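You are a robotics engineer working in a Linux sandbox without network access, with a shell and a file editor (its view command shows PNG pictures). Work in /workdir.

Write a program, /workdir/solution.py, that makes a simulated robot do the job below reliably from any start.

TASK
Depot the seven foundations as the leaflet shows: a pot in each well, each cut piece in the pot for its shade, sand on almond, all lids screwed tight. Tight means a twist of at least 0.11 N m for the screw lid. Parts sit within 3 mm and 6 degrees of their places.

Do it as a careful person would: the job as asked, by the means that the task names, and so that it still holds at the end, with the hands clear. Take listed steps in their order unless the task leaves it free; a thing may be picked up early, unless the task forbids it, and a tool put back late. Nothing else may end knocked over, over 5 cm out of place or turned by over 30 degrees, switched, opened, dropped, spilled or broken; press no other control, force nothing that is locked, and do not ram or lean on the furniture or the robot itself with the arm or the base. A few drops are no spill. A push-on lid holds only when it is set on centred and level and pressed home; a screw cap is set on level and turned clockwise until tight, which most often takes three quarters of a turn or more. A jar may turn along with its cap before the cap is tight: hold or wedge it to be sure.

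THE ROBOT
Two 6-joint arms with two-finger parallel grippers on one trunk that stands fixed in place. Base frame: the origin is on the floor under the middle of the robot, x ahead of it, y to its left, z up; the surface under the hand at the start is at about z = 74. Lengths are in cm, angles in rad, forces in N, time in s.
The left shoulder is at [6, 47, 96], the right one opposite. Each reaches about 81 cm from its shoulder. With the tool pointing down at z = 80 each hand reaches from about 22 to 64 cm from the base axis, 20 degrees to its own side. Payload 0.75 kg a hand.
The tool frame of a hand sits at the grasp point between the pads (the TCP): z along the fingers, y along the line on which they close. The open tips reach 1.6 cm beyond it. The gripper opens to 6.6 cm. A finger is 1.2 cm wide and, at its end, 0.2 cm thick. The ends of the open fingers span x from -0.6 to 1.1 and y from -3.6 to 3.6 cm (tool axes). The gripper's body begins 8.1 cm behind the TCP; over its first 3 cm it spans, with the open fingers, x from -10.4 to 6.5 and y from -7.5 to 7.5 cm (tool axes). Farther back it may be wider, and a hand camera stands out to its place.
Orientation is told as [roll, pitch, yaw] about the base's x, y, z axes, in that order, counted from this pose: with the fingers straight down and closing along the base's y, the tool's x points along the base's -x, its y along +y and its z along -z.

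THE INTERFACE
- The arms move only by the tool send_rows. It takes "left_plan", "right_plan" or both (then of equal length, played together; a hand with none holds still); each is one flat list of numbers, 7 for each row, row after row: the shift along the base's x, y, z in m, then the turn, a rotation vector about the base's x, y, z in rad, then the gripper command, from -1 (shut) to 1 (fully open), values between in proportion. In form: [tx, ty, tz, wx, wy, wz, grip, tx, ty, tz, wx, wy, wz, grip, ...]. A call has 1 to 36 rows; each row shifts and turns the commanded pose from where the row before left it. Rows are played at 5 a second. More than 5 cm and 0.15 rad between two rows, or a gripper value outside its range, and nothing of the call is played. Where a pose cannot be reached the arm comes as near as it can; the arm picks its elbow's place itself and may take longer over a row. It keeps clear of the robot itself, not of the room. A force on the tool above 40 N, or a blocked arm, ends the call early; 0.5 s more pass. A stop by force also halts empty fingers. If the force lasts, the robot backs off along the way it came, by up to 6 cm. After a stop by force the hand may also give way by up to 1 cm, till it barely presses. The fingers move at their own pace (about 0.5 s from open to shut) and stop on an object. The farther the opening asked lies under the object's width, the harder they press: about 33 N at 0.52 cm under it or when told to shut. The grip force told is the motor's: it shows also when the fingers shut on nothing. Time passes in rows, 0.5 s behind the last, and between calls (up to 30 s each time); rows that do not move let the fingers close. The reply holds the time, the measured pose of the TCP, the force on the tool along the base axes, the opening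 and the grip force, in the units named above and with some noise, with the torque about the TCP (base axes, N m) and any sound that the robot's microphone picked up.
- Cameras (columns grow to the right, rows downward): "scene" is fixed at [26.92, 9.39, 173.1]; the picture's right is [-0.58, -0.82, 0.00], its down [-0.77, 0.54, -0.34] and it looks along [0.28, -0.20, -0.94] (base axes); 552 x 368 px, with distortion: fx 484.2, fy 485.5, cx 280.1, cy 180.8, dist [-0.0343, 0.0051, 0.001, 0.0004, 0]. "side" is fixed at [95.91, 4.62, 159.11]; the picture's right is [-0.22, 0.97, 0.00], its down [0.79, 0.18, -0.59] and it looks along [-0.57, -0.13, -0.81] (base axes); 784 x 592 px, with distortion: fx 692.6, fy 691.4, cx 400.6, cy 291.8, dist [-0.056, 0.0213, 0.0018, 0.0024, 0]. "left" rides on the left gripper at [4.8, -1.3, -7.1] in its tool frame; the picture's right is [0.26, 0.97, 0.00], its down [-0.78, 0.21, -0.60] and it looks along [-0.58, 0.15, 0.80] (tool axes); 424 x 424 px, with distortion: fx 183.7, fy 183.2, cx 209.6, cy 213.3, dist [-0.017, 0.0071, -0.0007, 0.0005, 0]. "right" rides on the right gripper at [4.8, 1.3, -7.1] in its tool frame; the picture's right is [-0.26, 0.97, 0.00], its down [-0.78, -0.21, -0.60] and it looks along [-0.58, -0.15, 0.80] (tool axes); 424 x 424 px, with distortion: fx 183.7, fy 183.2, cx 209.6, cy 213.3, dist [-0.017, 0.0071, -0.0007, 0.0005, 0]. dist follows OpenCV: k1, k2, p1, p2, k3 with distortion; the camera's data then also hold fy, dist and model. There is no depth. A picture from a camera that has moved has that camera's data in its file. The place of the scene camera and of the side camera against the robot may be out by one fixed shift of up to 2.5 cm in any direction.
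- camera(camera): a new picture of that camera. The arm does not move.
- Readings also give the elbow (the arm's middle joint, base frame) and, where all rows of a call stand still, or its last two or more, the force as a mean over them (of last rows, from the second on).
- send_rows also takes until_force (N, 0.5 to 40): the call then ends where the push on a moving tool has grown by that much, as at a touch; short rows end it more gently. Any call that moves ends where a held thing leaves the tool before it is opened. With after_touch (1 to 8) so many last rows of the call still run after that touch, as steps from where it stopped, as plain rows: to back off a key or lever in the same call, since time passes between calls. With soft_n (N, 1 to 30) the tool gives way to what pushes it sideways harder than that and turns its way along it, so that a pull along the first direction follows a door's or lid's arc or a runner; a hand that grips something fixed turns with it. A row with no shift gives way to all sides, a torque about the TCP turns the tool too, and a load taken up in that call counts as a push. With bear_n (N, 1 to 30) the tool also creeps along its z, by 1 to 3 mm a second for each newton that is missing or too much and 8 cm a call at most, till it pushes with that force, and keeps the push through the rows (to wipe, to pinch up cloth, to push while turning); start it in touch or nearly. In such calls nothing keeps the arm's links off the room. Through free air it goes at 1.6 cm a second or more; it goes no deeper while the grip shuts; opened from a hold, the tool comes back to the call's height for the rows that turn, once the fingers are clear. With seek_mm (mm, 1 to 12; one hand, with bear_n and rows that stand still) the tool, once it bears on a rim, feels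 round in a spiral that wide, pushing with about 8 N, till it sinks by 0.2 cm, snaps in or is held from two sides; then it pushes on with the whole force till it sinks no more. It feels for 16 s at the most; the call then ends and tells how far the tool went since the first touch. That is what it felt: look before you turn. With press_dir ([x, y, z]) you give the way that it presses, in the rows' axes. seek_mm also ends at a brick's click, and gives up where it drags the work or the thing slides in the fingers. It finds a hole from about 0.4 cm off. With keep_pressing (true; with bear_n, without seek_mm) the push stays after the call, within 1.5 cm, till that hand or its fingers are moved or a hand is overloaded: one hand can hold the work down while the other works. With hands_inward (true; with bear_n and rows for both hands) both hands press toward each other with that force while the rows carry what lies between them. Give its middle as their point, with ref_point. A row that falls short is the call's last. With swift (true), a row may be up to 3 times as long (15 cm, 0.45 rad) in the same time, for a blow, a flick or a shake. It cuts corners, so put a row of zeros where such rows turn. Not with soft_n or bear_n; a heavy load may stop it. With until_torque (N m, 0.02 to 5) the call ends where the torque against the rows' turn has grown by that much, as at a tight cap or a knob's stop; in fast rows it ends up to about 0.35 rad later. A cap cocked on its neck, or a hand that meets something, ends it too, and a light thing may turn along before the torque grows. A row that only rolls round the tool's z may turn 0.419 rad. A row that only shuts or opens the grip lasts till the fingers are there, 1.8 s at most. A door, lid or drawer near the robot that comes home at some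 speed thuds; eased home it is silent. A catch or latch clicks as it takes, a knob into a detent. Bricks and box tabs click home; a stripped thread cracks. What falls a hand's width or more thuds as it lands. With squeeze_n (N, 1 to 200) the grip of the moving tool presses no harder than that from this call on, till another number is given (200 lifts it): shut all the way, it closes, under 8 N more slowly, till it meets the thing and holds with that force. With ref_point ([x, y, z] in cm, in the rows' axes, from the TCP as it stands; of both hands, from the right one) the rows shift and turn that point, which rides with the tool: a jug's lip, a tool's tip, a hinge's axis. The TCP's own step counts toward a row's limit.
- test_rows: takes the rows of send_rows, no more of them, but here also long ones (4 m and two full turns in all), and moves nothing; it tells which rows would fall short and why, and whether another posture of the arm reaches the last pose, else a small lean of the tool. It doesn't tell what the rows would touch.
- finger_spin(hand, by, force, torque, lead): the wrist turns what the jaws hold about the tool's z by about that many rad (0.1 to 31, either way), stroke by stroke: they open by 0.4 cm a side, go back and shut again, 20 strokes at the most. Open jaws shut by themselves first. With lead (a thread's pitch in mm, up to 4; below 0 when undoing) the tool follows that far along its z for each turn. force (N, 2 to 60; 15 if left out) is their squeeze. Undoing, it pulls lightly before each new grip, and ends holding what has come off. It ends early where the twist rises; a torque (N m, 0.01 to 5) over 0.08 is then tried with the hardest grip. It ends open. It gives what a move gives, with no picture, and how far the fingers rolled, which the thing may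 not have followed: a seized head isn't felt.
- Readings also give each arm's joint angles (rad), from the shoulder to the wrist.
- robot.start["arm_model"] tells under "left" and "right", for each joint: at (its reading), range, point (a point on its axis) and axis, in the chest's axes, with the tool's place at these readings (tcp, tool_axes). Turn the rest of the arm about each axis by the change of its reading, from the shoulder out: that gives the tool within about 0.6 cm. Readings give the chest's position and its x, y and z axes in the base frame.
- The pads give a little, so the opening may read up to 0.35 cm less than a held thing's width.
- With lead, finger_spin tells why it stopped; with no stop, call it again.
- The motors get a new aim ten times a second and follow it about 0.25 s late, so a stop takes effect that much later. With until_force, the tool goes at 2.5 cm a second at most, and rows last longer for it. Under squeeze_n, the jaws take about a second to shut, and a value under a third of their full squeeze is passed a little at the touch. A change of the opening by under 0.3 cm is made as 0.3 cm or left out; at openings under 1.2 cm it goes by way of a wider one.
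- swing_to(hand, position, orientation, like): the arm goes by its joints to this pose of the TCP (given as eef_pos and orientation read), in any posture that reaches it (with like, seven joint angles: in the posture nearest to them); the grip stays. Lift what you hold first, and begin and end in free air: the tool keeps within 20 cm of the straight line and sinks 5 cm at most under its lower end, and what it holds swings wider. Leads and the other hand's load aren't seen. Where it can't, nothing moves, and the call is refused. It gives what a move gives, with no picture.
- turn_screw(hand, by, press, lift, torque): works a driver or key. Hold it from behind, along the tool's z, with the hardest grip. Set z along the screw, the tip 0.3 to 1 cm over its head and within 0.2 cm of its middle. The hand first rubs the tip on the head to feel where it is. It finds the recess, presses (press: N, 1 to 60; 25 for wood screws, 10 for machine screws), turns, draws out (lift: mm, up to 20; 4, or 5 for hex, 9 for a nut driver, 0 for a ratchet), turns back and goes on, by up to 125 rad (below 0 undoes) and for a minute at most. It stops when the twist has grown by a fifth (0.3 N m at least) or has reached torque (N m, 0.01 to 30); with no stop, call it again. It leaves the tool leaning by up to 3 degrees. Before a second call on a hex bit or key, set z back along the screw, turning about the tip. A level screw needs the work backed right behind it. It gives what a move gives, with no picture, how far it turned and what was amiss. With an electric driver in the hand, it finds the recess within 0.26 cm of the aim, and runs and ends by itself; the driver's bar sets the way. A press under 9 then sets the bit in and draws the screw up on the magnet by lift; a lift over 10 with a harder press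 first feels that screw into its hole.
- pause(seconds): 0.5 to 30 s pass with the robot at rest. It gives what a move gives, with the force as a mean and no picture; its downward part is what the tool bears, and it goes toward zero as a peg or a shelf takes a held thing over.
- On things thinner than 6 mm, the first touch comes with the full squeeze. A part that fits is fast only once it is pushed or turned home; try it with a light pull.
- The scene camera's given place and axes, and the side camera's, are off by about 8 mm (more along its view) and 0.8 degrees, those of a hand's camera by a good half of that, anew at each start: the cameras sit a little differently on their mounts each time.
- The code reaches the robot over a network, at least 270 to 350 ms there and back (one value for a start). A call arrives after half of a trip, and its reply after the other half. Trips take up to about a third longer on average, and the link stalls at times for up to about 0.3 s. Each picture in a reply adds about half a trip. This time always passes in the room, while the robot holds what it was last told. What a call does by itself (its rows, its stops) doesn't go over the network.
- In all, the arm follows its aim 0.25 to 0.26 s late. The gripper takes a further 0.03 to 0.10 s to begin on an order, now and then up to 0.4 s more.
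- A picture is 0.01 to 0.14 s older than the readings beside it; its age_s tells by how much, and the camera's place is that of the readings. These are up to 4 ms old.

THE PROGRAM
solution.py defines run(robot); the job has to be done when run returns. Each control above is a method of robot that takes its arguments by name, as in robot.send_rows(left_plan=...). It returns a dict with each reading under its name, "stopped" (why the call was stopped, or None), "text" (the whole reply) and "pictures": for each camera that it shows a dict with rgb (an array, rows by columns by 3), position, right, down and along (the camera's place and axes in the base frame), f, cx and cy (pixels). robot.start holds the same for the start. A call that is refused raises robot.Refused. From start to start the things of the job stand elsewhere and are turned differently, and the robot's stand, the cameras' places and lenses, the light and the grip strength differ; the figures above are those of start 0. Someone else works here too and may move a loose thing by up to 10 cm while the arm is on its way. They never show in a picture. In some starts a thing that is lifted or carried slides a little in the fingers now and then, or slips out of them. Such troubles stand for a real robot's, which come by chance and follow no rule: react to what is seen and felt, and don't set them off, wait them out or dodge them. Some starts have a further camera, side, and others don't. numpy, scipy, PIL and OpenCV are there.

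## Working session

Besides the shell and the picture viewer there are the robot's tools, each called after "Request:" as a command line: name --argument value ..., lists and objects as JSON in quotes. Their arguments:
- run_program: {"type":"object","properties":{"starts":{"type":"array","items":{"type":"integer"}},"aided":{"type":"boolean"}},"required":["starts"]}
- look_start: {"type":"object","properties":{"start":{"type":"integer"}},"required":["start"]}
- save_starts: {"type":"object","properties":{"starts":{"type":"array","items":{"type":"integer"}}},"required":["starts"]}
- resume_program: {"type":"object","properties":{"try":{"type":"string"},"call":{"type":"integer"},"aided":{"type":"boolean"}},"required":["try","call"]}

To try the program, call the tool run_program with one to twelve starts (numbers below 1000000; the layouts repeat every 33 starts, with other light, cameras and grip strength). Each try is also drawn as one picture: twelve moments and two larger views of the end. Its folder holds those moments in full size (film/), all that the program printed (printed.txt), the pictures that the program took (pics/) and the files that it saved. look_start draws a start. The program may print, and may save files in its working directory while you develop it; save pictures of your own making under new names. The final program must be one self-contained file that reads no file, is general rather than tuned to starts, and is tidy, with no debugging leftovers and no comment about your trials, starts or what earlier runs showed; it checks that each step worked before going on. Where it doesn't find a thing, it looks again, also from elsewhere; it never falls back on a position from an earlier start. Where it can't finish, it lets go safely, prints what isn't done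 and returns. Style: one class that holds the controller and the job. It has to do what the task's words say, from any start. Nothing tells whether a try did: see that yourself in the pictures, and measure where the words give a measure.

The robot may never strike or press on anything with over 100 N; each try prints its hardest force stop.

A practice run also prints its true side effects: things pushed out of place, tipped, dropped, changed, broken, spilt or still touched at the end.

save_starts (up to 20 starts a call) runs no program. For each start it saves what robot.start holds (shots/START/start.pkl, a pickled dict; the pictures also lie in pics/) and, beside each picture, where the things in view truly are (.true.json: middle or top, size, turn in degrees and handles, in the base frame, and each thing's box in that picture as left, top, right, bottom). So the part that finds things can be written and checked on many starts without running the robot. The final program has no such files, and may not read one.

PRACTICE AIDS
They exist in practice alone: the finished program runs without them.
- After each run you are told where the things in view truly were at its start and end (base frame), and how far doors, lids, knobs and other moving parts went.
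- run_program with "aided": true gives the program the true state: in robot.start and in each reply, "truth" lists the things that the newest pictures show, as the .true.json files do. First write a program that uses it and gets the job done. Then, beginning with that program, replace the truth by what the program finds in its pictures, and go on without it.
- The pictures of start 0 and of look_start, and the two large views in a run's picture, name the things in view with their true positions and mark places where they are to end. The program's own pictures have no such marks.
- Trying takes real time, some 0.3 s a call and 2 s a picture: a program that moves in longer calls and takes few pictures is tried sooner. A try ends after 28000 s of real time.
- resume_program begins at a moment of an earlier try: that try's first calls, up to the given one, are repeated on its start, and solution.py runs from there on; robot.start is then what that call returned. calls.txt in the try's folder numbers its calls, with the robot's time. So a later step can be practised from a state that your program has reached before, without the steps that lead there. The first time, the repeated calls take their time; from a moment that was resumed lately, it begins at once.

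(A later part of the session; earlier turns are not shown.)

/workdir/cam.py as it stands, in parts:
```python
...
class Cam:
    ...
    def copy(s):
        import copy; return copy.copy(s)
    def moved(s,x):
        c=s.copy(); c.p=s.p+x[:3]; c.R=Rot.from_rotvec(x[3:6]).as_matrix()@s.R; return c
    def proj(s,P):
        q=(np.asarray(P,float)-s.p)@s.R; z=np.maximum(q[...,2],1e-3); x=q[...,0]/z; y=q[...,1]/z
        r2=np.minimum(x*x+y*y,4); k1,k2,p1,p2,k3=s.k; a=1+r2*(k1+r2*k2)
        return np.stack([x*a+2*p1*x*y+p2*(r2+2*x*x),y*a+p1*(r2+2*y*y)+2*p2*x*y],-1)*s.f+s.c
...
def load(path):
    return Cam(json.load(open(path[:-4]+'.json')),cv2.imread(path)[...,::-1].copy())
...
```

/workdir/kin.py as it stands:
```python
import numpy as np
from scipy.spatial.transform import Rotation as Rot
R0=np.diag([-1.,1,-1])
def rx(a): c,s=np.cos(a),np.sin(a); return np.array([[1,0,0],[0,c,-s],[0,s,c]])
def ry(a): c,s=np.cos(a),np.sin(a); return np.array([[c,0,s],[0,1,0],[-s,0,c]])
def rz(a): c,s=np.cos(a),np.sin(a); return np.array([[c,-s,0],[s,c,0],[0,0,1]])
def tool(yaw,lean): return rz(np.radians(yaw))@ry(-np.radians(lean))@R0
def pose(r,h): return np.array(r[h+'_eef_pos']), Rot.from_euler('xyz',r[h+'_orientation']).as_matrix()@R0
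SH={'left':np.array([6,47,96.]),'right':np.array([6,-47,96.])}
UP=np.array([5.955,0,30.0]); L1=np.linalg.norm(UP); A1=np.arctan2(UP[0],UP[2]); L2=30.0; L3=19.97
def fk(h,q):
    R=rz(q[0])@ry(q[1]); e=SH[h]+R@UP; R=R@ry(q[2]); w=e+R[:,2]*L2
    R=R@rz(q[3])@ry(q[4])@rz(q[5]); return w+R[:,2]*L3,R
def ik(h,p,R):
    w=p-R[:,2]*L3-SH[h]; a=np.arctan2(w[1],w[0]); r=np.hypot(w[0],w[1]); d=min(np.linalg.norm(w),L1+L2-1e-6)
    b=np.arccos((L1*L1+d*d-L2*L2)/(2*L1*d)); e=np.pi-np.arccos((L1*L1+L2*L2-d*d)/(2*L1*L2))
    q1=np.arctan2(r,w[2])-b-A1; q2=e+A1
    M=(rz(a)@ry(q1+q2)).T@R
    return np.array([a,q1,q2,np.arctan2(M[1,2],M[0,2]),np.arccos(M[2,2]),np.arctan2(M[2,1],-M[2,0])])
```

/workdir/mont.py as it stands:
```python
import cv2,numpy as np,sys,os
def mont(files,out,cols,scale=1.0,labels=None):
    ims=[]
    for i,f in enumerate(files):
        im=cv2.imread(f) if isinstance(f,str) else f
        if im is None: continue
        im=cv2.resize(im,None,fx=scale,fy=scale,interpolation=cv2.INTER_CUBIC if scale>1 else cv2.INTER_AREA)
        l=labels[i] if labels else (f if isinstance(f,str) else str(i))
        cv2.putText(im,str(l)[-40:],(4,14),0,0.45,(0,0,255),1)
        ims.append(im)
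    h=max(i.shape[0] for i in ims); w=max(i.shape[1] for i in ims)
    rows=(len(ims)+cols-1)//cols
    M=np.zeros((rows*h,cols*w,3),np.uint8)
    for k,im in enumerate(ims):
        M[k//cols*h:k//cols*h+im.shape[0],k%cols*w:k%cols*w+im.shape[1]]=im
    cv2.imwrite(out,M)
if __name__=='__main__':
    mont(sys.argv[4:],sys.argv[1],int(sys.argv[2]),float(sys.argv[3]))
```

```bash
cd /workdir; python3 -c "import matplotlib; print(matplotlib.__version__)"; python3 -c "import torch" ; which gcc cc g++; python3 - <<'E'
import pickle
from kin import *
np.set_printoptions(precision=1,suppress=True,linewidth=200)
L=pickle.load(open('runs/006_start9/log.pkl','rb'))
q0=None
for e in L:
    if e[0]=='go' and e[5] in('hold','step') and e[1]=='left':
        _,h,p,R,r,tag=e
        q=ik(h,*pose(r,h)); qc=ik(h,np.array(p,float),R)
        if q0 is None: q0=qc
        print(tag[0],r['time_s'],(qc-q0)[1]*1000,'q',(q-q0)*1000,'e',(qc-q)*1000,r[h+'_ft_force'],r[h+'_moment'])
E
```

```text
h 7.0 0.0 q [  4.9  -9.   18.8 -13.8  -3.7   5.3] e [ -4.9   9.  -18.8  13.8   3.7  -5.3] [-4.4, 5.6, 0.7] [0.1, 0.14, 0.02]
h 9.6 0.0 q [  4.8  -7.8  16.1 -13.8  -3.3   7.3] e [ -4.8   7.8 -16.1  13.8   3.3  -7.3] [-4.4, 4.6, -0.1] [0.06, 0.1, 0.05]
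h 12.2 0.0 q [  5.   -8.4  17.  -13.1  -5.5   7.2] e [ -5.    8.4 -17.   13.1   5.5  -7.2] [-3.6, 3.3, -0.2] [0.09, 0.1, 0.03]
h 14.8 0.0 q [  5.2  -8.1  16.3 -13.9  -6.4   7.8] e [ -5.2   8.1 -16.3  13.9   6.4  -7.8] [-3.3, 3.1, -0.1] [0.07, 0.06, 0.03]
s 15.9 10.000000000000231 q [ 5.5 -2.2 18.9 -4.7 -1.8 12.1] e [-1.5 12.2 -8.9 14.7 11.8 -7.1] [0.7, -1.4, 1.7] [-0.12, -0.01, 0.04]
s 17.0 20.00000000000035 q [ 6.1  9.4 21.3 10.5 12.3 12.1] e [ 1.9 10.6 -1.3  9.5  7.7 -2.1] [0.4, -1.3, 2.4] [-0.07, -0.11, 0.0]
s 18.0 29.99999999999958 q [10.7 19.8 31.3 17.3 22.8 13.2] e [ 1.3 10.2 -1.3 12.7  7.2  1.8] [1.0, -0.7, 1.6] [-0.18, -0.04, 0.08]
s 19.0 39.99999999999992 q [16.4 28.2 42.7 25.7 33.6 24.9] e [-0.4 11.8 -2.7 14.3  6.4 -4.9] [-0.3, 0.2, 1.9] [-0.23, -0.08, 0.01]
s 20.6 50.00000000000038 q [18.4 36.5 54.4 37.2 46.5 26.2] e [ 1.6 13.5 -4.4 12.8  3.5 -1.2] [-0.1, 0.0, 2.2] [-0.18, -0.08, 0.0]
s 21.9 59.99999999999983 q [23.6 45.8 66.7 46.6 54.  36.7] e [ 0.4 14.2 -6.7 13.4  6.  -6.7] [0.9, -0.8, 0.9] [-0.05, 0.04, 0.0]
s 22.9 70.00000000000006 q [27.5 55.1 75.4 54.5 64.6 37. ] e [ 0.5 14.9 -5.4 15.5  5.4 -2. ] [0.6, -0.6, 1.4] [-0.14, 0.02, 0.01]
s 23.9 80.00000000000018 q [28.  62.9 88.  70.8 72.2 38.3] e [ 4.  17.1 -8.   9.2  7.8  1.7] [0.5, -0.3, 2.9] [-0.05, 0.0, 0.02]
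s 25.4 70.00000000000006 q [30.2 64.  85.1 64.4 72.3 41.3] e [ -2.2   6.  -15.1   5.6  -2.3  -6.3] [-2.7, 4.0, -0.6] [0.08, -0.05, -0.03]
s 26.4 59.99999999999983 q [27.9 63.2 78.6 56.7 59.  34.9] e [ -3.9  -3.2 -18.6   3.3   1.   -4.9] [-2.7, 2.4, -1.6] [0.1, -0.01, -0.05]
s 27.5 50.00000000000038 q [21.8 63.9 70.3 44.5 49.6 33.3] e [ -1.8 -13.9 -20.3   5.5   0.4  -8.3] [0.1, -0.2, -2.7] [0.17, 0.05, 0.01]
s 28.5 39.99999999999992 q [17.1 56.  60.  39.  40.6 23.5] e [ -1.1 -16.  -20.    1.   -0.6  -3.5] [0.5, 0.3, -3.2] [0.18, 0.11, -0.02]
s 30.1 29.99999999999958 q [16.7 48.  48.4 23.4 32.5 22.8] e [ -4.7 -18.  -18.4   6.6  -2.5  -7.8] [0.3, -0.9, -3.2] [0.17, 0.1, 0.01]
s 31.1 20.00000000000035 q [11.1 37.5 38.8 16.2 20.8 22.3] e [ -3.1 -17.5 -18.8   3.8  -0.8 -12.3] [-0.1, 0.8, -3.0] [0.07, -0.07, -0.02]
s 32.3 10.000000000000231 q [ 8.  27.  28.2  6.8  6.4 14.8] e [ -4.  -17.  -18.2   3.2   3.6  -9.8] [-0.7, -0.3, -3.1] [0.04, -0.04, 0.0]
s 33.4 2.220446049250313e-13 q [ 6.5 20.3 15.9 -6.2  2.2  9.2] e [ -6.5 -20.3 -15.9   6.2  -2.2  -9.2] [1.8, -2.2, -3.3] [0.17, 0.11, -0.01]
s 34.9 -9.999999999999787 q [  3.1  11.    5.3 -18.7  -8.5   5.6] e [ -7.1 -21.  -15.3   8.7  -1.5 -10.6] [0.3, -1.1, -4.5] [0.15, 0.05, 0.0]
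s 36.1 -19.999999999999794 q [ -3.    4.   -7.3 -22.6 -19.6  -0.2] e [ -5.  -24.  -12.7   2.6  -0.4  -9.8] [0.7, -0.2, -4.3] [-0.03, -0.14, -0.03]
s 37.1 -30.00000000000014 q [ -5.2  -7.3 -14.5 -38.4 -25.1  -4.2] e [ -6.8 -22.7 -15.5   8.4  -4.9 -10.8] [0.4, -0.6, -3.6] [0.2, 0.06, 0.01]
s 38.2 -39.99999999999992 q [-11.9 -17.4 -26.1 -46.3 -41.2  -9.3] e [ -4.1 -22.6 -13.9   6.3   1.2 -10.7] [3.2, -2.2, -2.9] [0.2, 0.11, -0.02]
s 39.8 -50.00000000000004 q [-13.9 -29.3 -33.9 -55.3 -49.9 -20.1] e [ -6.1 -20.7 -16.1   5.3  -0.1  -4.9] [2.8, -2.8, -2.6] [0.15, 0.13, -0.02]
s 40.8 -60.00000000000006 q [-16.9 -41.4 -37.1 -65.5 -61.9 -22.1] e [ -7.1 -18.6 -22.9   5.5   1.9  -7.9] [0.9, -1.1, -3.1] [0.19, 0.09, -0.02]
s 41.8 -69.9999999999995 q [-22.3 -46.7 -54.1 -75.5 -62.9 -24.8] e [ -5.7 -23.3 -15.9   5.5  -7.1 -10.2] [0.7, -0.9, -3.4] [0.18, 0.07, -0.06]
s 42.9 -60.00000000000006 q [-22.1 -47.6 -52.4 -68.4 -68.6 -24.6] e [ -1.9 -12.4  -7.6   8.4   8.6  -5.4] [3.1, -3.8, -0.4] [-0.15, -0.09, -0.02]
s 43.9 -50.00000000000004 q [-19.3 -47.8 -45.  -62.  -59.6 -25. ] e [-0.7 -2.2 -5.  12.   9.6 -0. ] [3.6, -3.1, 0.6] [-0.17, -0.08, 0.04]
s 45.0 -39.99999999999992 q [-14.7 -47.6 -40.5 -53.8 -43.8 -12.1] e [-1.3  7.6  0.5 13.8  3.8 -7.9] [0.7, -1.0, 1.6] [-0.2, -0.07, 0.02]
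s 46.5 -30.00000000000014 q [-12.7 -39.9 -28.6 -39.  -36.3 -13.9] e [ 0.7  9.9 -1.4  9.   6.3 -1.1] [-0.2, -0.7, 2.3] [-0.2, -0.09, 0.03]
s 47.5 -19.999999999999794 q [ -9.9 -31.5 -15.9 -25.8 -26.5 -13. ] e [ 1.9 11.5 -4.1  5.8  6.5  3. ] [-0.4, -0.1, 1.8] [-0.15, -0.05, 0.03]
s 48.5 -9.999999999999787 q [ -4.1 -23.6  -3.  -23.6 -15.8  -5.4] e [ 0.1 13.6 -7.  13.6  5.8  0.4] [0.9, -0.7, 1.9] [-0.04, 0.02, 0.02]
s 49.5 2.220446049250313e-13 q [ -2.4 -18.1  13.6 -11.9 -14.1   4.1] e [  2.4  18.1 -13.6  11.9  14.1  -4.1] [-0.3, -0.2, 2.4] [-0.16, -0.06, 0.01]
s 51.0 10.000000000000231 q [ 4.5 -5.9 22.2 -7.5 -4.3  8.6] e [ -0.5  15.9 -12.2  17.5  14.3  -3.6] [0.2, -0.9, 1.7] [-0.15, -0.04, 0.05]
s 52.1 20.00000000000035 q [ 8.   8.  23.6  7.1 15.6 18.6] e [ 0.  12.  -3.6 12.9  4.4 -8.6] [0.9, -0.6, 2.4] [-0.18, -0.07, 0.07]
s 53.1 29.99999999999958 q [ 9.  16.5 35.8 22.5 20.6 18.9] e [ 3.  13.5 -5.8  7.5  9.4 -3.9] [0.8, -0.8, 2.1] [-0.22, -0.12, -0.05]
s 54.2 39.99999999999992 q [13.3 25.7 42.6 28.6 35.2 20.7] e [ 2.7 14.3 -2.6 11.4  4.8 -0.7] [0.7, -1.1, 1.8] [-0.12, -0.03, 0.02]Traceback (most recent call last):
  File "<string>", line 1, in <module>
    import matplotlib; print(matplotlib.__version__)
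    ^^^^^^^^^^^^^^^^^
ModuleNotFoundError: No module named 'matplotlib'
Traceback (most recent call last):
  File "<string>", line 1, in <module>
    import torch
ModuleNotFoundError: No module named 'torch'
which: no gcc in (/usr/local/sbin:/usr/local/bin:/usr/sbin:/usr/bin:/sbin:/bin)
which: no cc in (/usr/local/sbin:/usr/local/bin:/usr/sbin:/usr/bin:/sbin:/bin)
which: no g++ in (/usr/local/sbin:/usr/local/bin:/usr/sbin:/usr/bin:/sbin:/bin)
```

```bash
cd /workdir; python3 - <<'E'
import cv2
from mont import mont
P='runs/005_start0/pics/'
def crop(f,x,y,w=130):
    im=cv2.imread(P+f)[max(0,y-w//2):y+w//2,max(0,x-w//2):x+w//2]; return cv2.resize(im,(560,560),interpolation=cv2.INTER_CUBIC)
def st(im):
    im=im.astype('float32'); import numpy as np; m=np.median(im.reshape(-1,3),0); return np.clip((im-m)*5+128,0,255).astype('uint8')
mont([crop('029_left.png',340,130,160),crop('014_left.png',210,170,100),crop('024_left.png',348,165,100),st(crop('018_left.png',208,168,80)),crop('037_right.png',196,78,110),crop('032_left.png',210,170,110)],'v/a.png',3)
E
```

```text
(no output)
```

View /workdir/v/a.png

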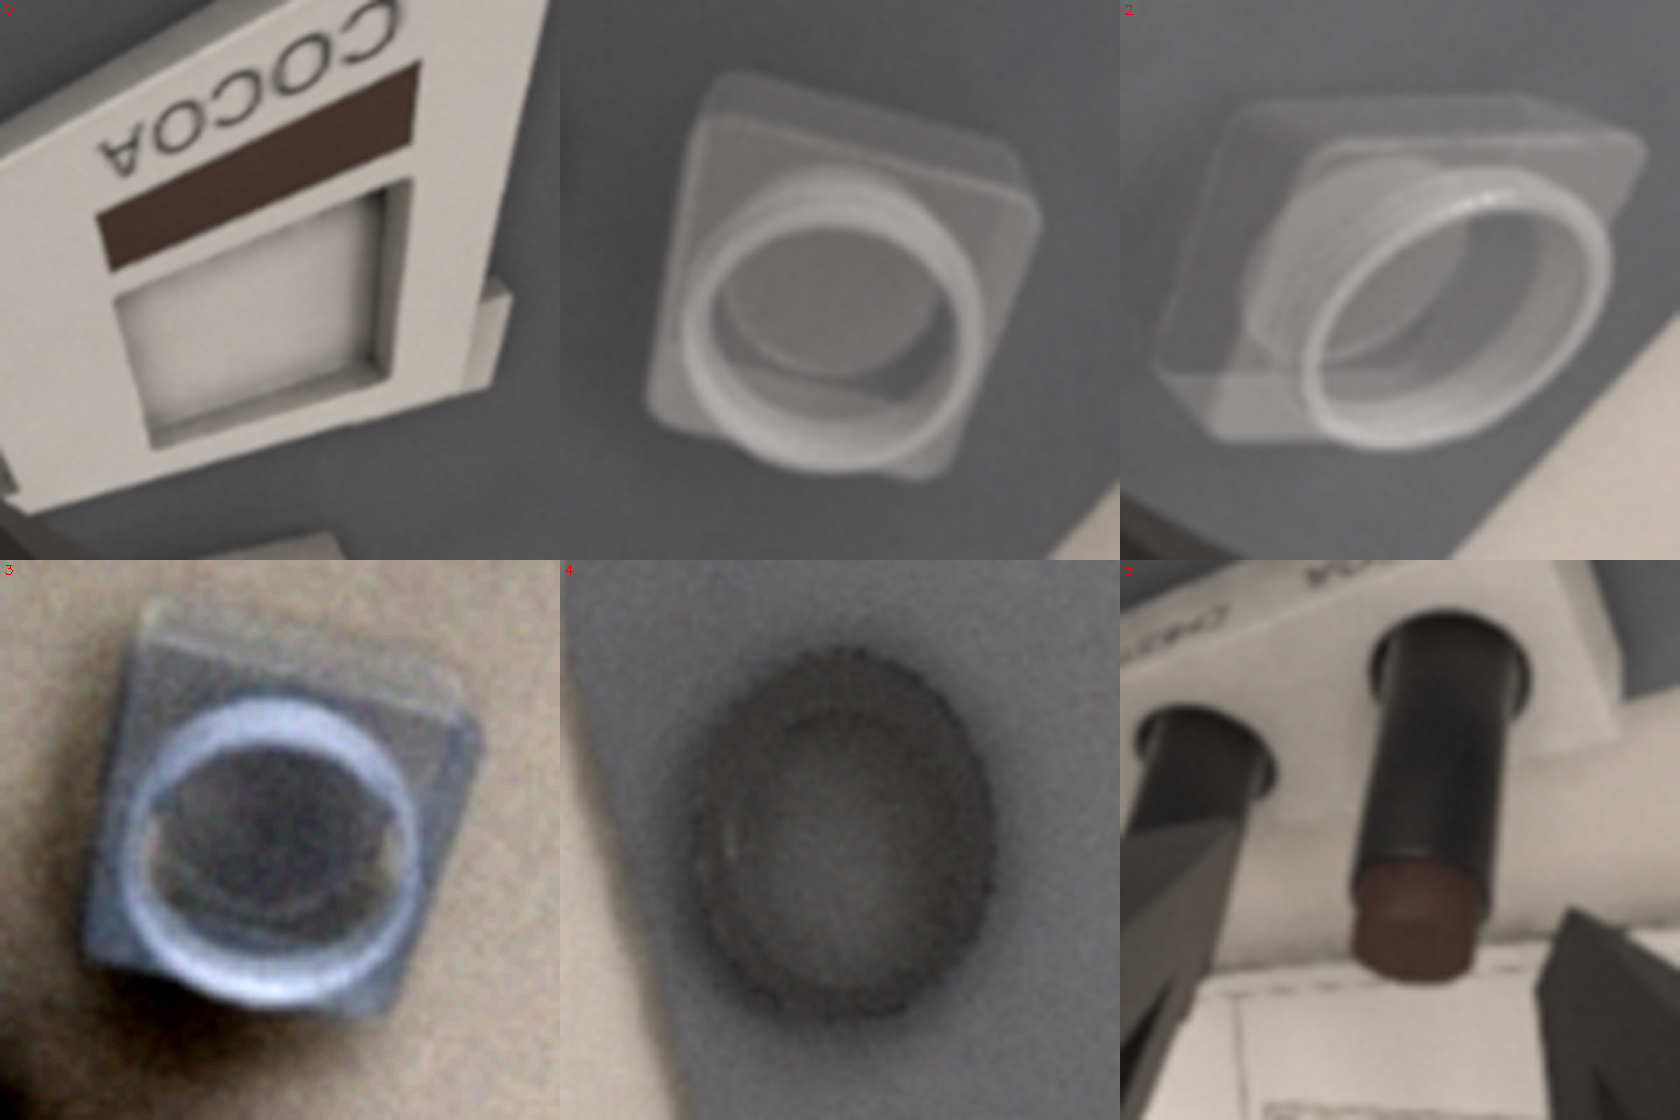

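```bash
cd /workdir; cat > t2.py <<'E'
from cam import *; from kin import *
from mont import mont
import sys
np.set_printoptions(precision=3,suppress=True,linewidth=200)
ims=[]
for s in (9,):
  L=pickle.load(open(f'runs/006_start{s}/log.pkl','rb'))
  for h in('left','right'):
    G={}
    rel=[]
    for e in L:
        if e[0]=='cam' and e[1]==h:
            G.setdefault(round(e[3][h+'_gripper_width'],1),[]).append(e[2]['rgb'])
            c=Cam(e[2]); p,R=pose(e[3],h); rel.append(np.r_[R.T@(c.p-p),(R.T@c.R).T.ravel()])
    print(h,np.mean(rel,0),np.std(rel,0),{k:len(v) for k,v in G.items()})
    for k in sorted(G):
        if len(G[k])>3:
            m=np.percentile(np.array(G[k]).mean(-1),85,axis=0).astype(np.uint8); ims.append(cv2.cvtColor(m[120:],cv2.COLOR_GRAY2BGR))
mont(ims,'v/a.png',3,1.4)
E
python3 t2.py
```

```text
left [ 4.747 -1.278 -7.017  0.258  0.966  0.001 -0.775  0.208 -0.596 -0.576  0.153  0.803] [0.036 0.049 0.035 0.001 0.    0.002 0.001 0.002 0.001 0.002 0.001 0.001] {6.6: 22, 2.3: 11, 4.3: 5}
right [ 4.763  1.263 -7.057 -0.254  0.967  0.001 -0.777 -0.204 -0.596 -0.576 -0.152  0.803] [0.028 0.027 0.02  0.001 0.    0.001 0.001 0.001 0.001 0.001 0.001 0.001] {6.6: 24, 4.3: 9, 2.3: 5}
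```

View /workdir/v/a.png

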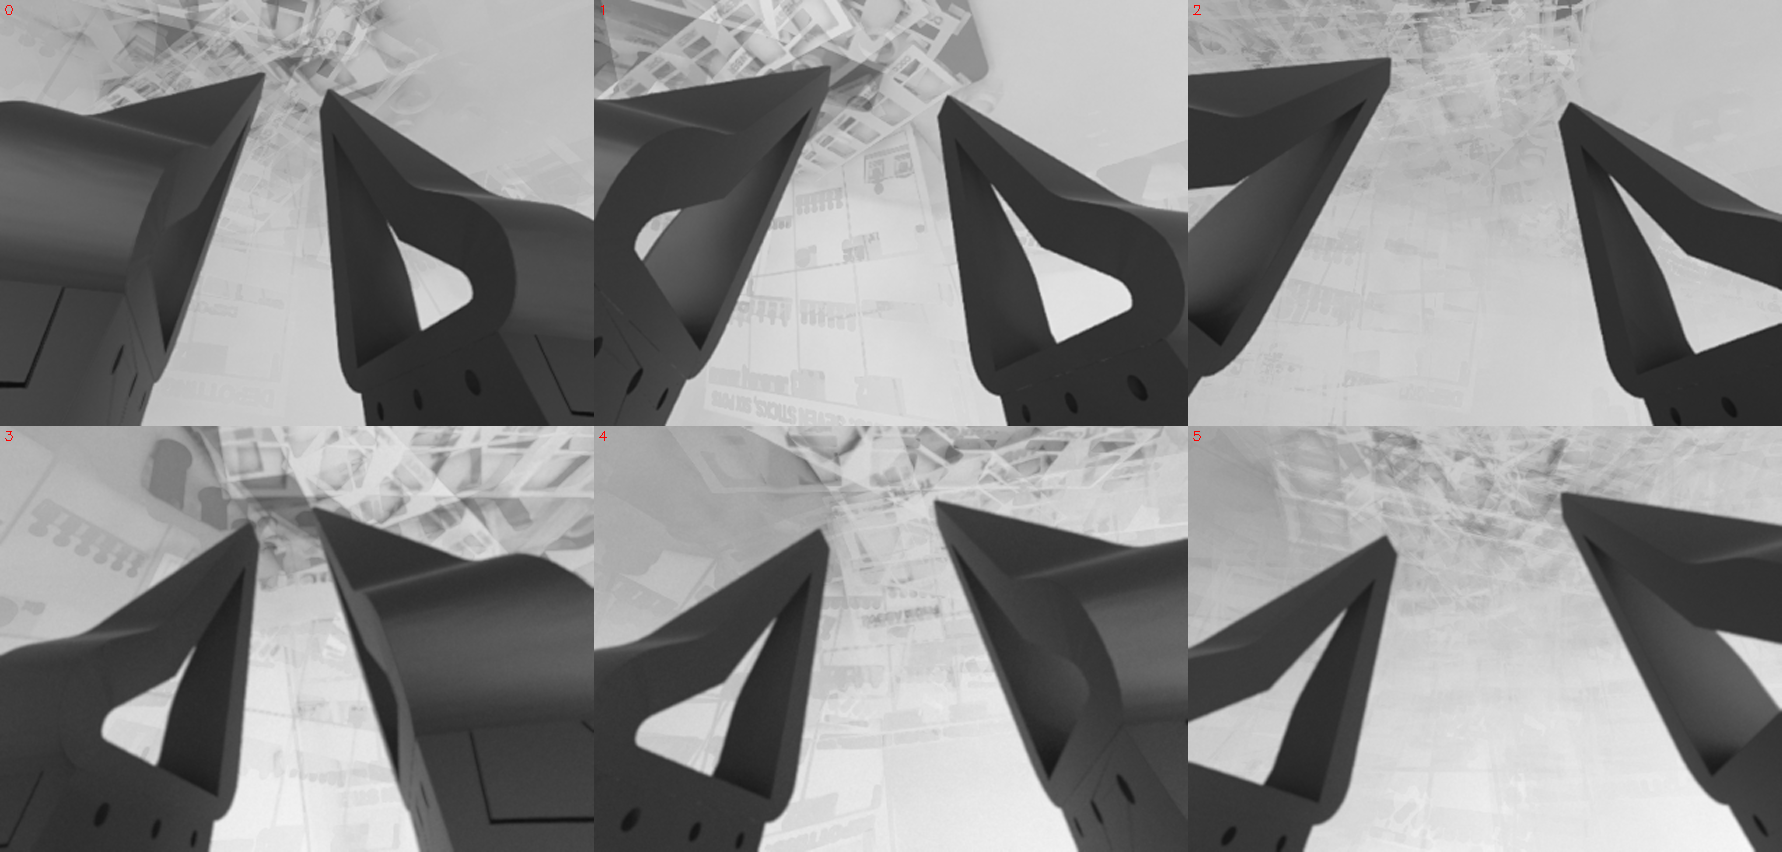

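```bash
cd /workdir; cat > edge.py <<'E'
from cam import *
def samp(img,uv):
    sh=uv.shape[:-1]; m=uv.reshape(-1,2).astype(np.float32); n=len(m); w=1024; pad=(-n)%w
    m=np.concatenate([m,np.zeros((pad,2),np.float32)]).reshape(-1,w,2)
    o=cv2.remap(img,m,None,cv2.INTER_CUBIC,borderMode=cv2.BORDER_REPLICATE)
    return o.reshape((-1,)+img.shape[2:])[:n].reshape(sh+img.shape[2:])
def seg(a,b,d,step=0.4,trim=0.15):
    a,b=np.array(a,float),np.array(b,float); L=np.linalg.norm(b-a); t=(b-a)/L
    s=np.linspace(trim,L-trim,max(2,int(round(L/step))))
    return np.c_[a+s[:,None]*t,np.tile(t,(len(s),1)),np.tile(d,(len(s),1))]
def normals(c,E):
    uv=c.proj(E[:,:3]); t=c.proj(E[:,:3]+0.01*E[:,3:6])-uv; t/=np.linalg.norm(t,axis=1,keepdims=True)+1e-12
    n=np.c_[-t[:,1],t[:,0]]; d=c.proj(E[:,:3]+0.01*E[:,6:9])-uv
    return uv,n*np.where((n*d).sum(1)<0,-1,1)[:,None]
def search(img,uv,n,reach,minc=3.):
    s=np.arange(-reach-1.5,reach+1.51,0.5); t=np.c_[-n[:,1],n[:,0]]
    pr=sum(samp(img,(uv+k*t)[:,None]+s[None,:,None]*n[:,None]) for k in(-1,0,1))/3
    g=(pr[:,4:]-pr[:,:-4])/2; s=s[2:-2]
    k=np.argmax((g*np.exp(-0.5*(s/(1.5*reach))**2))[:,1:-1],1)+1; i=np.arange(len(k))
    a,b,c=g[i,k-1],g[i,k],g[i,k+1]; ok=(b>=a)&(b>=c)&(b>minc)
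    off=s[k]+0.25*(a-c)/np.minimum(a-2*b+c,-1e-6)
    return np.where(ok,off,0),np.where(ok,b,0)
def inside(c,uv,E,m=4):
    h,w=c.rgb.shape[:2]
    return (uv[:,0]>m)&(uv[:,0]<w-1-m)&(uv[:,1]>m)&(uv[:,1]<h-1-m)&((E[:,:3]-c.p)@c.R[:,2]>1)
def draw(c,E,sc=3,col=(255,0,0),im=None):
    if im is None: im=cv2.resize(c.rgb,None,fx=sc,fy=sc,interpolation=cv2.INTER_CUBIC)
    for u in c.proj(E[:,:3]):
        if np.abs(u).max()<3000: cv2.circle(im,tuple(int(round(x)) for x in (u+0.5)*sc-0.5),1,col,-1)
    return im
E
cat > t3.py <<'E'
from edge import *; from kin import *
from scipy.optimize import least_squares
np.set_printoptions(precision=3,suppress=True,linewidth=200)
# nominal mounts
M={}
for h in('left','right'):
    rel=[]
    for s in range(33):
        st=pickle.load(open(f'shots/{s}/start.pkl','rb')); c=Cam(st['pictures'][h]); p,R=pose(st,h); rel.append(np.r_[R.T@(c.p-p),Rot.from_matrix(R.T@c.R).as_rotvec(),c.f,c.c])
    print(h,np.mean(rel,0).round(4),np.std(rel,0)); M[h]=np.mean(rel,0)
# triangulate by hand from start 9
L=pickle.load(open('runs/006_start9/log.pkl','rb'))
def tc(h,d):
    c=Cam(d); c.p=M[h][:3]; c.R=Rot.from_rotvec(M[h][3:6]).as_matrix(); return c
cl=tc('left',[e for e in L if e[0]=='cam' and e[1]=='left'][0][2])
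def px(x,y,k): return np.array([(x-594*k)/1.4,y/1.4+120])
def tri(obs):
    f=lambda X:np.concatenate([cl.proj([X[0],sg*(w/2+X[1]),X[2]])-u for u,sg,w in obs])
    r=least_squares(f,[0,0,0.]); return r.x,np.abs(r.fun).max()
print('A',tri([(px(1570,103,2),1,6.6),(px(947,95,1),1,4.3),(px(329,89,0),1,2.3),(px(1390,58,2),-1,6.6),(px(830,66,1),-1,4.3),(px(263,72,0),-1,2.3)]))
print('B',tri([(px(1558,121,2),1,6.6),(px(938,116,1),1,4.3),(px(320,111,0),1,2.3),(px(1390,82,2),-1,6.6)]))
print('C',tri([(px(1607,358,2),1,6.6),(px(972,355,1),1,4.3),(px(340,352,0),1,2.3),(px(1242,345,2),-1,6.6),(px(708,345,1),-1,4.3),(px(165,360,0),-1,2.3)]))
print('D',tri([(px(1720,195,2),1,6.6),(px(1105,192,1),1,4.3),(px(490,194,0),1,2.3),(px(90,115,0),-1,2.3),(px(640,100,1),-1,4.3)]))
print('F',tri([(px(1640,398,2),1,6.6),(px(998,394,1),1,4.3),(px(361,391,0),1,2.3),(px(1203,377,2),-1,6.6),(px(686,378,1),-1,4.3),(px(153,383,0),-1,2.3)]))
pickle.dump(M,open('mount.pkl','wb'))
E
python3 t3.py
```

```text
left [  4.8    -1.272  -6.998  -0.544  -0.418   1.264 183.7   183.2   209.6   213.3  ] [0.075 0.068 0.031 0.001 0.001 0.001 0.    0.    0.    0.   ]
right [  4.804   1.273  -7.058  -0.448  -0.583   1.759 183.7   183.2   209.6   213.3  ] [0.044 0.044 0.018 0.001 0.001 0.001 0.    0.    0.    0.   ]
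A (array([0.613, 0.219, 2.075]), np.float64(1.8291007913833823))
B (array([-0.473,  0.231,  2.195]), np.float64(1.656449483269995))
C (array([-3.364,  1.132, -5.264]), np.float64(8.990366601472772))
D (array([ 1.054,  3.382, -2.589]), np.float64(11.48905244111404))
F (array([-2.282,  1.004, -6.   ]), np.float64(3.3348935918451517))
```

```bash
cd /workdir; cat > t4.py <<'E'
from edge import *; from kin import *
from scipy.optimize import least_squares
from scipy.sparse import lil_matrix
from mont import mont
np.set_printoptions(precision=3,suppress=True,linewidth=200)
M=pickle.load(open('mount.pkl','rb'))
M['left'][:3]=[4.8,-1.27,-7.05]; M['right'][:3]=[4.8,1.27,-7.05]
def tc(h,d):
    c=Cam(d); c.p=M[h][:3].copy(); c.R=Rot.from_rotvec(M[h][3:6]).as_matrix(); return c
D=[]
for s in range(33):
    st=pickle.load(open(f'shots/{s}/start.pkl','rb'))
    for h in('left','right'):
        ims=[(st['pictures'][h]['rgb'].mean(-1).astype(np.float32),6.6)]
        if s in(0,9,14):
            L=pickle.load(open(f'runs/006_start{s}/log.pkl','rb')); G={}
            for e in L:
                if e[0]=='cam' and e[1]==h: G.setdefault(round(e[3][h+'_gripper_width'],1),[]).append(e[2]['rgb'].mean(-1))
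            ims=[(np.percentile(G[k],85,axis=0).astype(np.float32),k) for k in G if len(G[k])>3]
        D.append((s,h,tc(h,st['pictures'][h]),ims))
def lin(a,b,d,n,t0=0.05,t1=0.95):
    a,b=np.array(a),np.array(b); t=np.linspace(t0,t1,n)[:,None]; return np.c_[a+t*(b-a),np.tile((b-a)/np.linalg.norm(b-a),(n,1)),np.tile(d,(n,1))]
def model(g,w,h):
    E=[]
    for sg in(1,-1):
        f=lambda x,y,z:np.array([x,sg*(w/2+y),z])
        A=f(*g[0:3]);B=f(*g[3:6]);C=f(g[6],g[7],-4.5);Dd=f(g[8],g[9],-2.); A2=f(g[0],g[10],g[2])
        E+=[lin(B,C,[0,-sg,0],20,0.04,1),lin(A2,Dd,[0,0,1],20,0.04,1),lin(A,B,[0,-sg,0],8,0.25,0.75)]
    return np.concatenate(E)
g=np.array([0.6,0.1,1.6,-0.5,0.1,1.6,-2.8,0.9,1.,2.9,0.15]); X=np.zeros((len(D),6)); g0=g.copy()
for it,reach in enumerate([14,14,10,8,6,4,3,2,2]):
    obs=[]
    for i,(s,h,c,ims) in enumerate(D):
        for im,w in ims:
            E=model(g,w,h); cc=c.moved(X[i]); uv,n=normals(cc,E); off,st=search(im,uv,n,reach,6)
            ok=(st>0)&inside(cc,uv,E)&(samp(im,uv+(off-3)[:,None]*n)<85)
            if w<4: ok[(48 if h=='left' else 0):(96 if h=='left' else 48)]=False
            obs.append((i,w,ok,(uv+off[:,None]*n)[ok],n[ok]))
    def res(v):
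        g=v[:11]; X=v[11:].reshape(-1,6); r=[]
        for i,w,ok,uv,n in obs: r.append(((D[i][2].moved(X[i]).proj(model(g,w,D[i][1])[ok,:3])-uv)*n).sum(1)/0.5)
        return np.concatenate(r+[(X/np.array([.25]*3+[.005]*3)).ravel(),(g-g0)/1.])
    v=np.r_[g,X.ravel()]
    for k in range(2):
        r=res(v); J=np.zeros((len(r),len(v))); idx=np.concatenate([np.full(o[2].sum(),o[0]) for o in obs]); no=len(idx)
        for j in range(11): d=np.zeros(len(v)); d[j]=1e-4; J[:,j]=(res(v+d)-r)/1e-4
        idx2=np.r_[idx,np.repeat(np.arange(len(D)),6)]
        for j in range(6): d=np.zeros(len(v)); d[11+j::6]=1e-5; J[np.arange(len(idx2)),11+6*idx2+j]=((res(v+d)-r)/1e-5)[:len(idx2)]
        W=np.ones(len(r)); W[:no]=1/(1+(r[:no]/max(1,reach/2))**2)
        v=v-np.linalg.solve(J.T@(J*W[:,None]),J.T@(W*r))
    g=v[:11]; X=v[11:].reshape(-1,6)
    print(reach,g,np.median(np.abs(r[:no]))*0.5,no)
print(X.std(0),X.mean(0))
for i,(s,h,c,ims) in enumerate(D):
    if s in(0,9,14): print(s,h,X[i])
pickle.dump({(d[0],d[1]):x for d,x in zip(D,X)},open('mounts.pkl','wb'))
o=[]
for i in(18,19):
    for im,w in D[i][3]:
        c=D[i][2].moved(X[i]); c.rgb=np.repeat(im[...,None],3,-1).astype(np.uint8); o.append(draw(c,model(g,w,D[i][1]),2)[280:700,100:740,::-1].copy())
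mont(o,'v/a.png',3,0.9)
E
time python3 t4.py
```

```text
14 [ 0.661 -0.078  2.368 -0.264  0.001  2.208 -2.895  0.794  1.492  2.495  0.617] 0.5922926346830845 6456
14 [ 0.729 -0.013  1.776 -0.186 -0.016  1.756 -2.415  0.605  1.528  1.793  0.322] 0.20883213516908294 6879
10 [ 0.742  0.003  1.728 -0.193 -0.004  1.711 -2.443  0.614  1.526  1.772  0.308] 0.1201055054751073 6953
8 [ 0.757 -0.002  1.692 -0.189 -0.005  1.692 -2.438  0.614  1.523  1.776  0.281] 0.09577816206590789 6943
6 [ 0.782 -0.001  1.65  -0.173 -0.008  1.643 -2.416  0.614  1.528  1.76   0.237] 0.08829039174804446 6916
4 [ 0.785  0.001  1.664 -0.173 -0.009  1.649 -2.417  0.615  1.533  1.762  0.216] 0.08041217597251818 6875
3 [ 0.787  0.004  1.678 -0.17  -0.008  1.657 -2.414  0.616  1.539  1.769  0.214] 0.07675409661818645 6818
2 [ 0.789  0.006  1.683 -0.169 -0.007  1.66  -2.409  0.615  1.541  1.771  0.212] 0.0740012334094549 6689
2 [ 0.793  0.005  1.682 -0.166 -0.008  1.656 -2.406  0.615  1.543  1.771  0.21 ] 0.07356479606173123 6724
[0.325 0.279 0.522 0.004 0.005 0.005] [-0.001  0.044  0.    -0.002 -0.     0.   ]
0 left [-0.333  0.078  0.378 -0.013  0.004 -0.006]
0 right [ 0.771 -0.014 -0.308 -0.002  0.014  0.007]
9 left [-0.149  0.083  0.262 -0.004  0.005 -0.001]
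9 right [ 0.102  0.329  0.332  0.    -0.001  0.002]
14 left [ 0.348  0.401  0.153 -0.003  0.001  0.002]
14 right [ 0.363 -0.146  0.13  -0.002  0.009  0.007]
real	0m6.987s
user	0m8.931s
sys	0m0.363s
```

View /workdir/v/a.png

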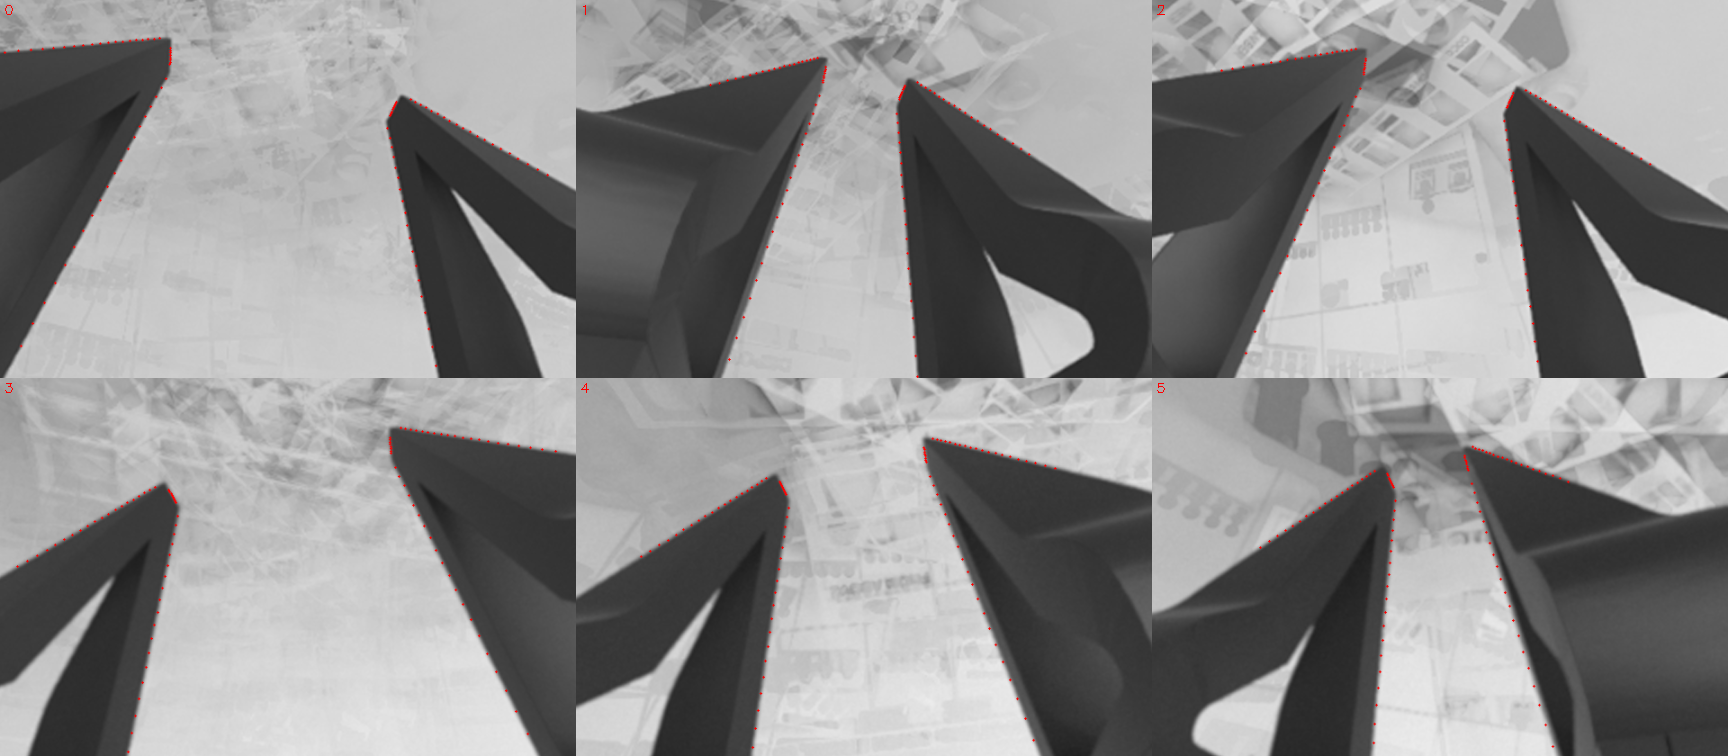

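```bash
cd /workdir; cat > fix.py <<'E'
from edge import *; from kin import *
G0=dict(mx0=-15,mx1=13,my=28,px0=-4.7,px1=2.6,py=18.6,pz=76.1,pitch=6.28,well=1.87,sx0=-3.4,sx1=-2.4,sy=1.8,rx0=7.4,rx1=11.8,ry=17.3,rz=77.0,sr=1.03,wx=0.,wy=1.87)
Z=np.array([0,0,1.])
def rect(x0,x1,y0,y1,z,sg,step,trim):
    return [seg([x0,y0,z],[x0,y1,z],[sg,0,0],step,trim),seg([x1,y0,z],[x1,y1,z],[-sg,0,0],step,trim),
            seg([x0,y0,z],[x1,y0,z],[0,sg,0],step,trim),seg([x0,y1,z],[x1,y1,z],[0,-sg,0],step,trim)]
def lin(a,b,d,n,t0=0.05,t1=0.95):
    a,b=np.array(a,float),np.array(b,float); t=np.linspace(t0,t1,n)[:,None]; return np.c_[a+t*(b-a),np.tile((b-a)/np.linalg.norm(b-a),(n,1)),np.tile(d,(n,1))]
def rct(x0,x1,y0,y1,z,sg,nx,ny,tx,ty):
    return [lin([x0,y0,z],[x0,y1,z],[sg,0,0],ny,ty,1-ty),lin([x1,y0,z],[x1,y1,z],[-sg,0,0],ny,ty,1-ty),
            lin([x0,y0,z],[x1,y0,z],[0,sg,0],nx,tx,1-tx),lin([x0,y1,z],[x1,y1,z],[0,-sg,0],nx,tx,1-tx)]
def model(g,p):
    E=[];N=[]
    def add(n,L):
        for k,e in enumerate(L): E.append(e); N.extend([n+str(k)]*len(e))
    add('mat',rct(g['mx0'],g['mx1'],-g['my'],g['my'],74.8,-1,24,48,.07,.04))
    add('pal',rct(g['px0'],g['px1'],-g['py'],g['py'],g['pz'],1,6,60,.25,.06))
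    add('rack',rct(g['rx0'],g['rx1'],-g['ry'],g['ry'],g['rz'],1,6,40,.1,.02))
    for k in range(6):
        y=(2.5-k)*g['pitch']
        add('sw',rct(g['sx0'],g['sx1'],y-g['sy'],y+g['sy'],g['pz'],-1,2,8,.35,.08))
        add('well',rct(g['wx']-g['well'],g['wx']+g['well'],y-g['wy'],y+g['wy'],g['pz'],-1,6,6,.12,.12))
    for k in range(7):
        c=np.array([9.6,15-5*k,0]); d=c-p; d[2]=0; D=np.linalg.norm(d); d/=D; s=min(g['sr']/D,0.9); L=[]
        for sg in(1,-1):
            n=sg*np.array([-d[1],d[0],0])*np.sqrt(1-s*s)-d*s
            L.append(lin(c+n*g['sr']+Z*77.8,c+n*g['sr']+Z*80.7,n,6))
        add('stick',L)
    return np.concatenate(E),np.array(N)
def fmask(c,w):
    """c: camera in tool frame"""
    m=np.zeros(c.rgb.shape[:2],np.uint8)
    for sg in(1,-1):
        P=np.array([[.8,0,1.68],[.8,.21,1.68],[-.17,0,1.66],[-2.4,.6,-4.5],[-3,.8,-6.3],[1.54,1.77,-2],[2.2,3.6,-2.6],[2.2,7,-2.6],[1.8,.5,-4.5],[-1,1,-7.5],[0,7,-6]])
        P[:,1]=sg*(P[:,1]+w/2)
        cv2.fillConvexPoly(m,cv2.convexHull(np.clip(c.proj(P),-2000,2000).round().astype(np.int32)),1)
    return cv2.dilate(m,np.ones((7,7),np.uint8))
def free(c,uv,E):
    ok=inside(c,uv,E); u=np.clip(uv.round().astype(int),0,np.array(c.mask.shape[::-1])-1)
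    return ok&(c.mask[u[:,1],u[:,0]]==0)
def coarse(c,E):
    g=cv2.GaussianBlur(c.im,(0,0),2.); gx=cv2.Sobel(g,-1,1,0)/8; gy=cv2.Sobel(g,-1,0,1)/8
    m=np.hypot(gx,gy); k=(1-cv2.dilate(c.mask,np.ones((5,5),np.uint8)))/(m+4); G=np.dstack([gx*k,gy*k])
    best=(-1e9,None)
    uv,n=normals(c,E); ok=inside(c,uv,E,-30); E=E[ok]; n=n[ok]
    rng=np.random.default_rng(0)
    for a in np.arange(-5,5.1,1.):
      for b in np.arange(-5,5.1,1.):
        for cc in np.arange(-3,3.1,1.5):
            w=np.radians([a,b,cc]); x=np.r_[np.cross(w,c.p-c.pivot),w]; u=c.moved(x).proj(E[:,:3]).round().astype(int)
            k=(u>=0).all(1)&(u<424).all(1); d=(G[u[k,1],u[k,0]]*n[k]).sum(1); s=(np.maximum(d,0)**2).sum()
            if s>best[0]: best=(s,x)
    return best[1]
def refine(c,g,x,reaches=(8,6,4,3,2,2,1.5)):
    for reach in reaches:
        cc=c.moved(x); E,N=model(g,cc.p); uv,n=normals(cc,E); ok=free(cc,uv,E); E,N,uv,n=E[ok],N[ok],uv[ok],n[ok]
        off,st=search(c.im,uv,n,reach); J=np.stack([((c.moved(x+d).proj(E[:,:3])-uv)*n).sum(1)/1e-4 for d in np.eye(6)*1e-4],1)
        dx=np.zeros(6); pr=1/np.array([2,2,2,.1,.1,.1])**2
        for k in range(4):
            W=(st>0)/(1+((off-J@dx)/(0.3*reach))**2)**2/0.5**2
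            H=J.T@(J*W[:,None])+np.diag(pr); dx=np.linalg.solve(H,J.T@(W*off)-pr*x)
        x=x+dx
    r=off-J@dx
    return x,H,((st>0)&(np.abs(r)<1)).mean(),len(r)
E
cat > t5.py <<'E'
from fix import *
np.set_printoptions(precision=3,suppress=True,linewidth=200)
M=pickle.load(open('mount.pkl','rb')); MS=pickle.load(open('mounts.pkl','rb'))
M['left'][:3]=[4.8,-1.27,-7.05]; M['right'][:3]=[4.8,1.27,-7.05]
out=[]
for s,org in((0,[48,-10.5,0]),(9,[48,-5.5,0]),(14,[48,-5.5,0])):
    L=pickle.load(open(f'runs/006_start{s}/log.pkl','rb'))
    for e in L:
        if e[0]=='cam' and e[1] in M:
            h=e[1]; c=Cam(e[2]); t=c.copy(); t.p=M[h][:3]; t.R=Rot.from_rotvec(M[h][3:6]).as_matrix()
            Rt=c.R@t.R.T; pt=c.p-Rt@t.p
            t=t.moved(MS[s,h]); c.mask=fmask(t,e[3][h+'_gripper_width']); c.tool=t
            c.p=pt+Rt@t.p-org; c.R=Rt@t.R; c.im=c.rgb[...,1:].mean(-1).astype(np.float32); c.pivot=pt-Rt[:,2]*20-org
            E,N=model(G0,c.p); x=coarse(c,E); x,H,q,n=refine(c,G0,x)
            c.info=dict(s=s,h=h,org=np.array(org),read=(pt,Rt),r=e[3],cmd=e[4],q=q,n=n); out.append((c,x))
    print(s,[ (round(c.info['q'],2)) for c,x in out if c.info['s']==s])
pickle.dump(out,open('ba.pkl','wb'))
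E
time python3 t5.py | sed 's/np.float64//g'
```

```text
0 [(0.55), (0.54), (0.49), (0.62), (0.71), (0.69), (0.66), (0.52), (0.63), (0.55), (0.86), (0.65), (0.65), (0.84), (0.61), (0.65), (0.57), (0.51), (0.71), (0.74), (0.76), (0.62), (0.7), (0.58), (0.88), (0.63), (0.62), (0.71), (0.69), (0.71), (0.74), (0.72), (0.55), (0.72), (0.91), (0.85), (0.63), (0.74), (0.75), (0.64), (0.73), (0.76), (0.73), (0.71), (0.74), (0.76), (0.69), (0.84), (0.81), (0.74), (0.72), (0.63), (0.75), (0.28), (0.68), (0.67), (0.62), (0.7), (0.72), (0.65), (0.7), (0.64), (0.73), (0.66), (0.68), (0.75), (0.86), (0.28), (0.67), (0.73), (0.62), (0.77), (0.64), (0.69), (0.72), (0.76)]
9 [(0.71), (0.62), (0.72), (0.75), (0.76), (0.76), (0.72), (0.69), (0.3), (0.68), (0.82), (0.75), (0.75), (0.82), (0.69), (0.7), (0.66), (0.38), (0.79), (0.81), (0.8), (0.68), (0.71), (0.33), (0.84), (0.25), (0.68), (0.39), (0.42), (0.73), (0.76), (0.79), (0.74), (0.78), (0.87), (0.85), (0.66), (0.72), (0.61), (0.58), (0.66), (0.69), (0.66), (0.69), (0.7), (0.66), (0.69), (0.75), (0.83), (0.79), (0.61), (0.58), (0.75), (0.47), (0.71), (0.61), (0.57), (0.75), (0.65), (0.58), (0.73), (0.61), (0.74), (0.64), (0.66), (0.71), (0.78), (0.7), (0.57), (0.7), (0.6), (0.68), (0.6), (0.57), (0.69), (0.64)]
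14 [(0.67), (0.61), (0.65), (0.72), (0.74), (0.74), (0.71), (0.71), (0.77), (0.73), (0.8), (0.78), (0.77), (0.89), (0.68), (0.72), (0.64), (0.6), (0.82), (0.82), (0.83), (0.69), (0.73), (0.73), (0.8), (0.77), (0.75), (0.86), (0.74), (0.76), (0.7), (0.78), (0.65), (0.8), (0.89), (0.83), (0.65), (0.7), (0.69), (0.63), (0.65), (0.71), (0.72), (0.73), (0.74), (0.65), (0.67), (0.83), (0.83), (0.42), (0.66), (0.68), (0.81), (0.57), (0.78), (0.61), (0.65), (0.72), (0.69), (0.61), (0.43), (0.67), (0.74), (0.67), (0.71), (0.76), (0.84), (0.77), (0.66), (0.72), (0.66), (0.74), (0.61), (0.63), (0.73), (0.7)]
real	0m22.278s
user	0m21.368s
sys	0m1.092s
```

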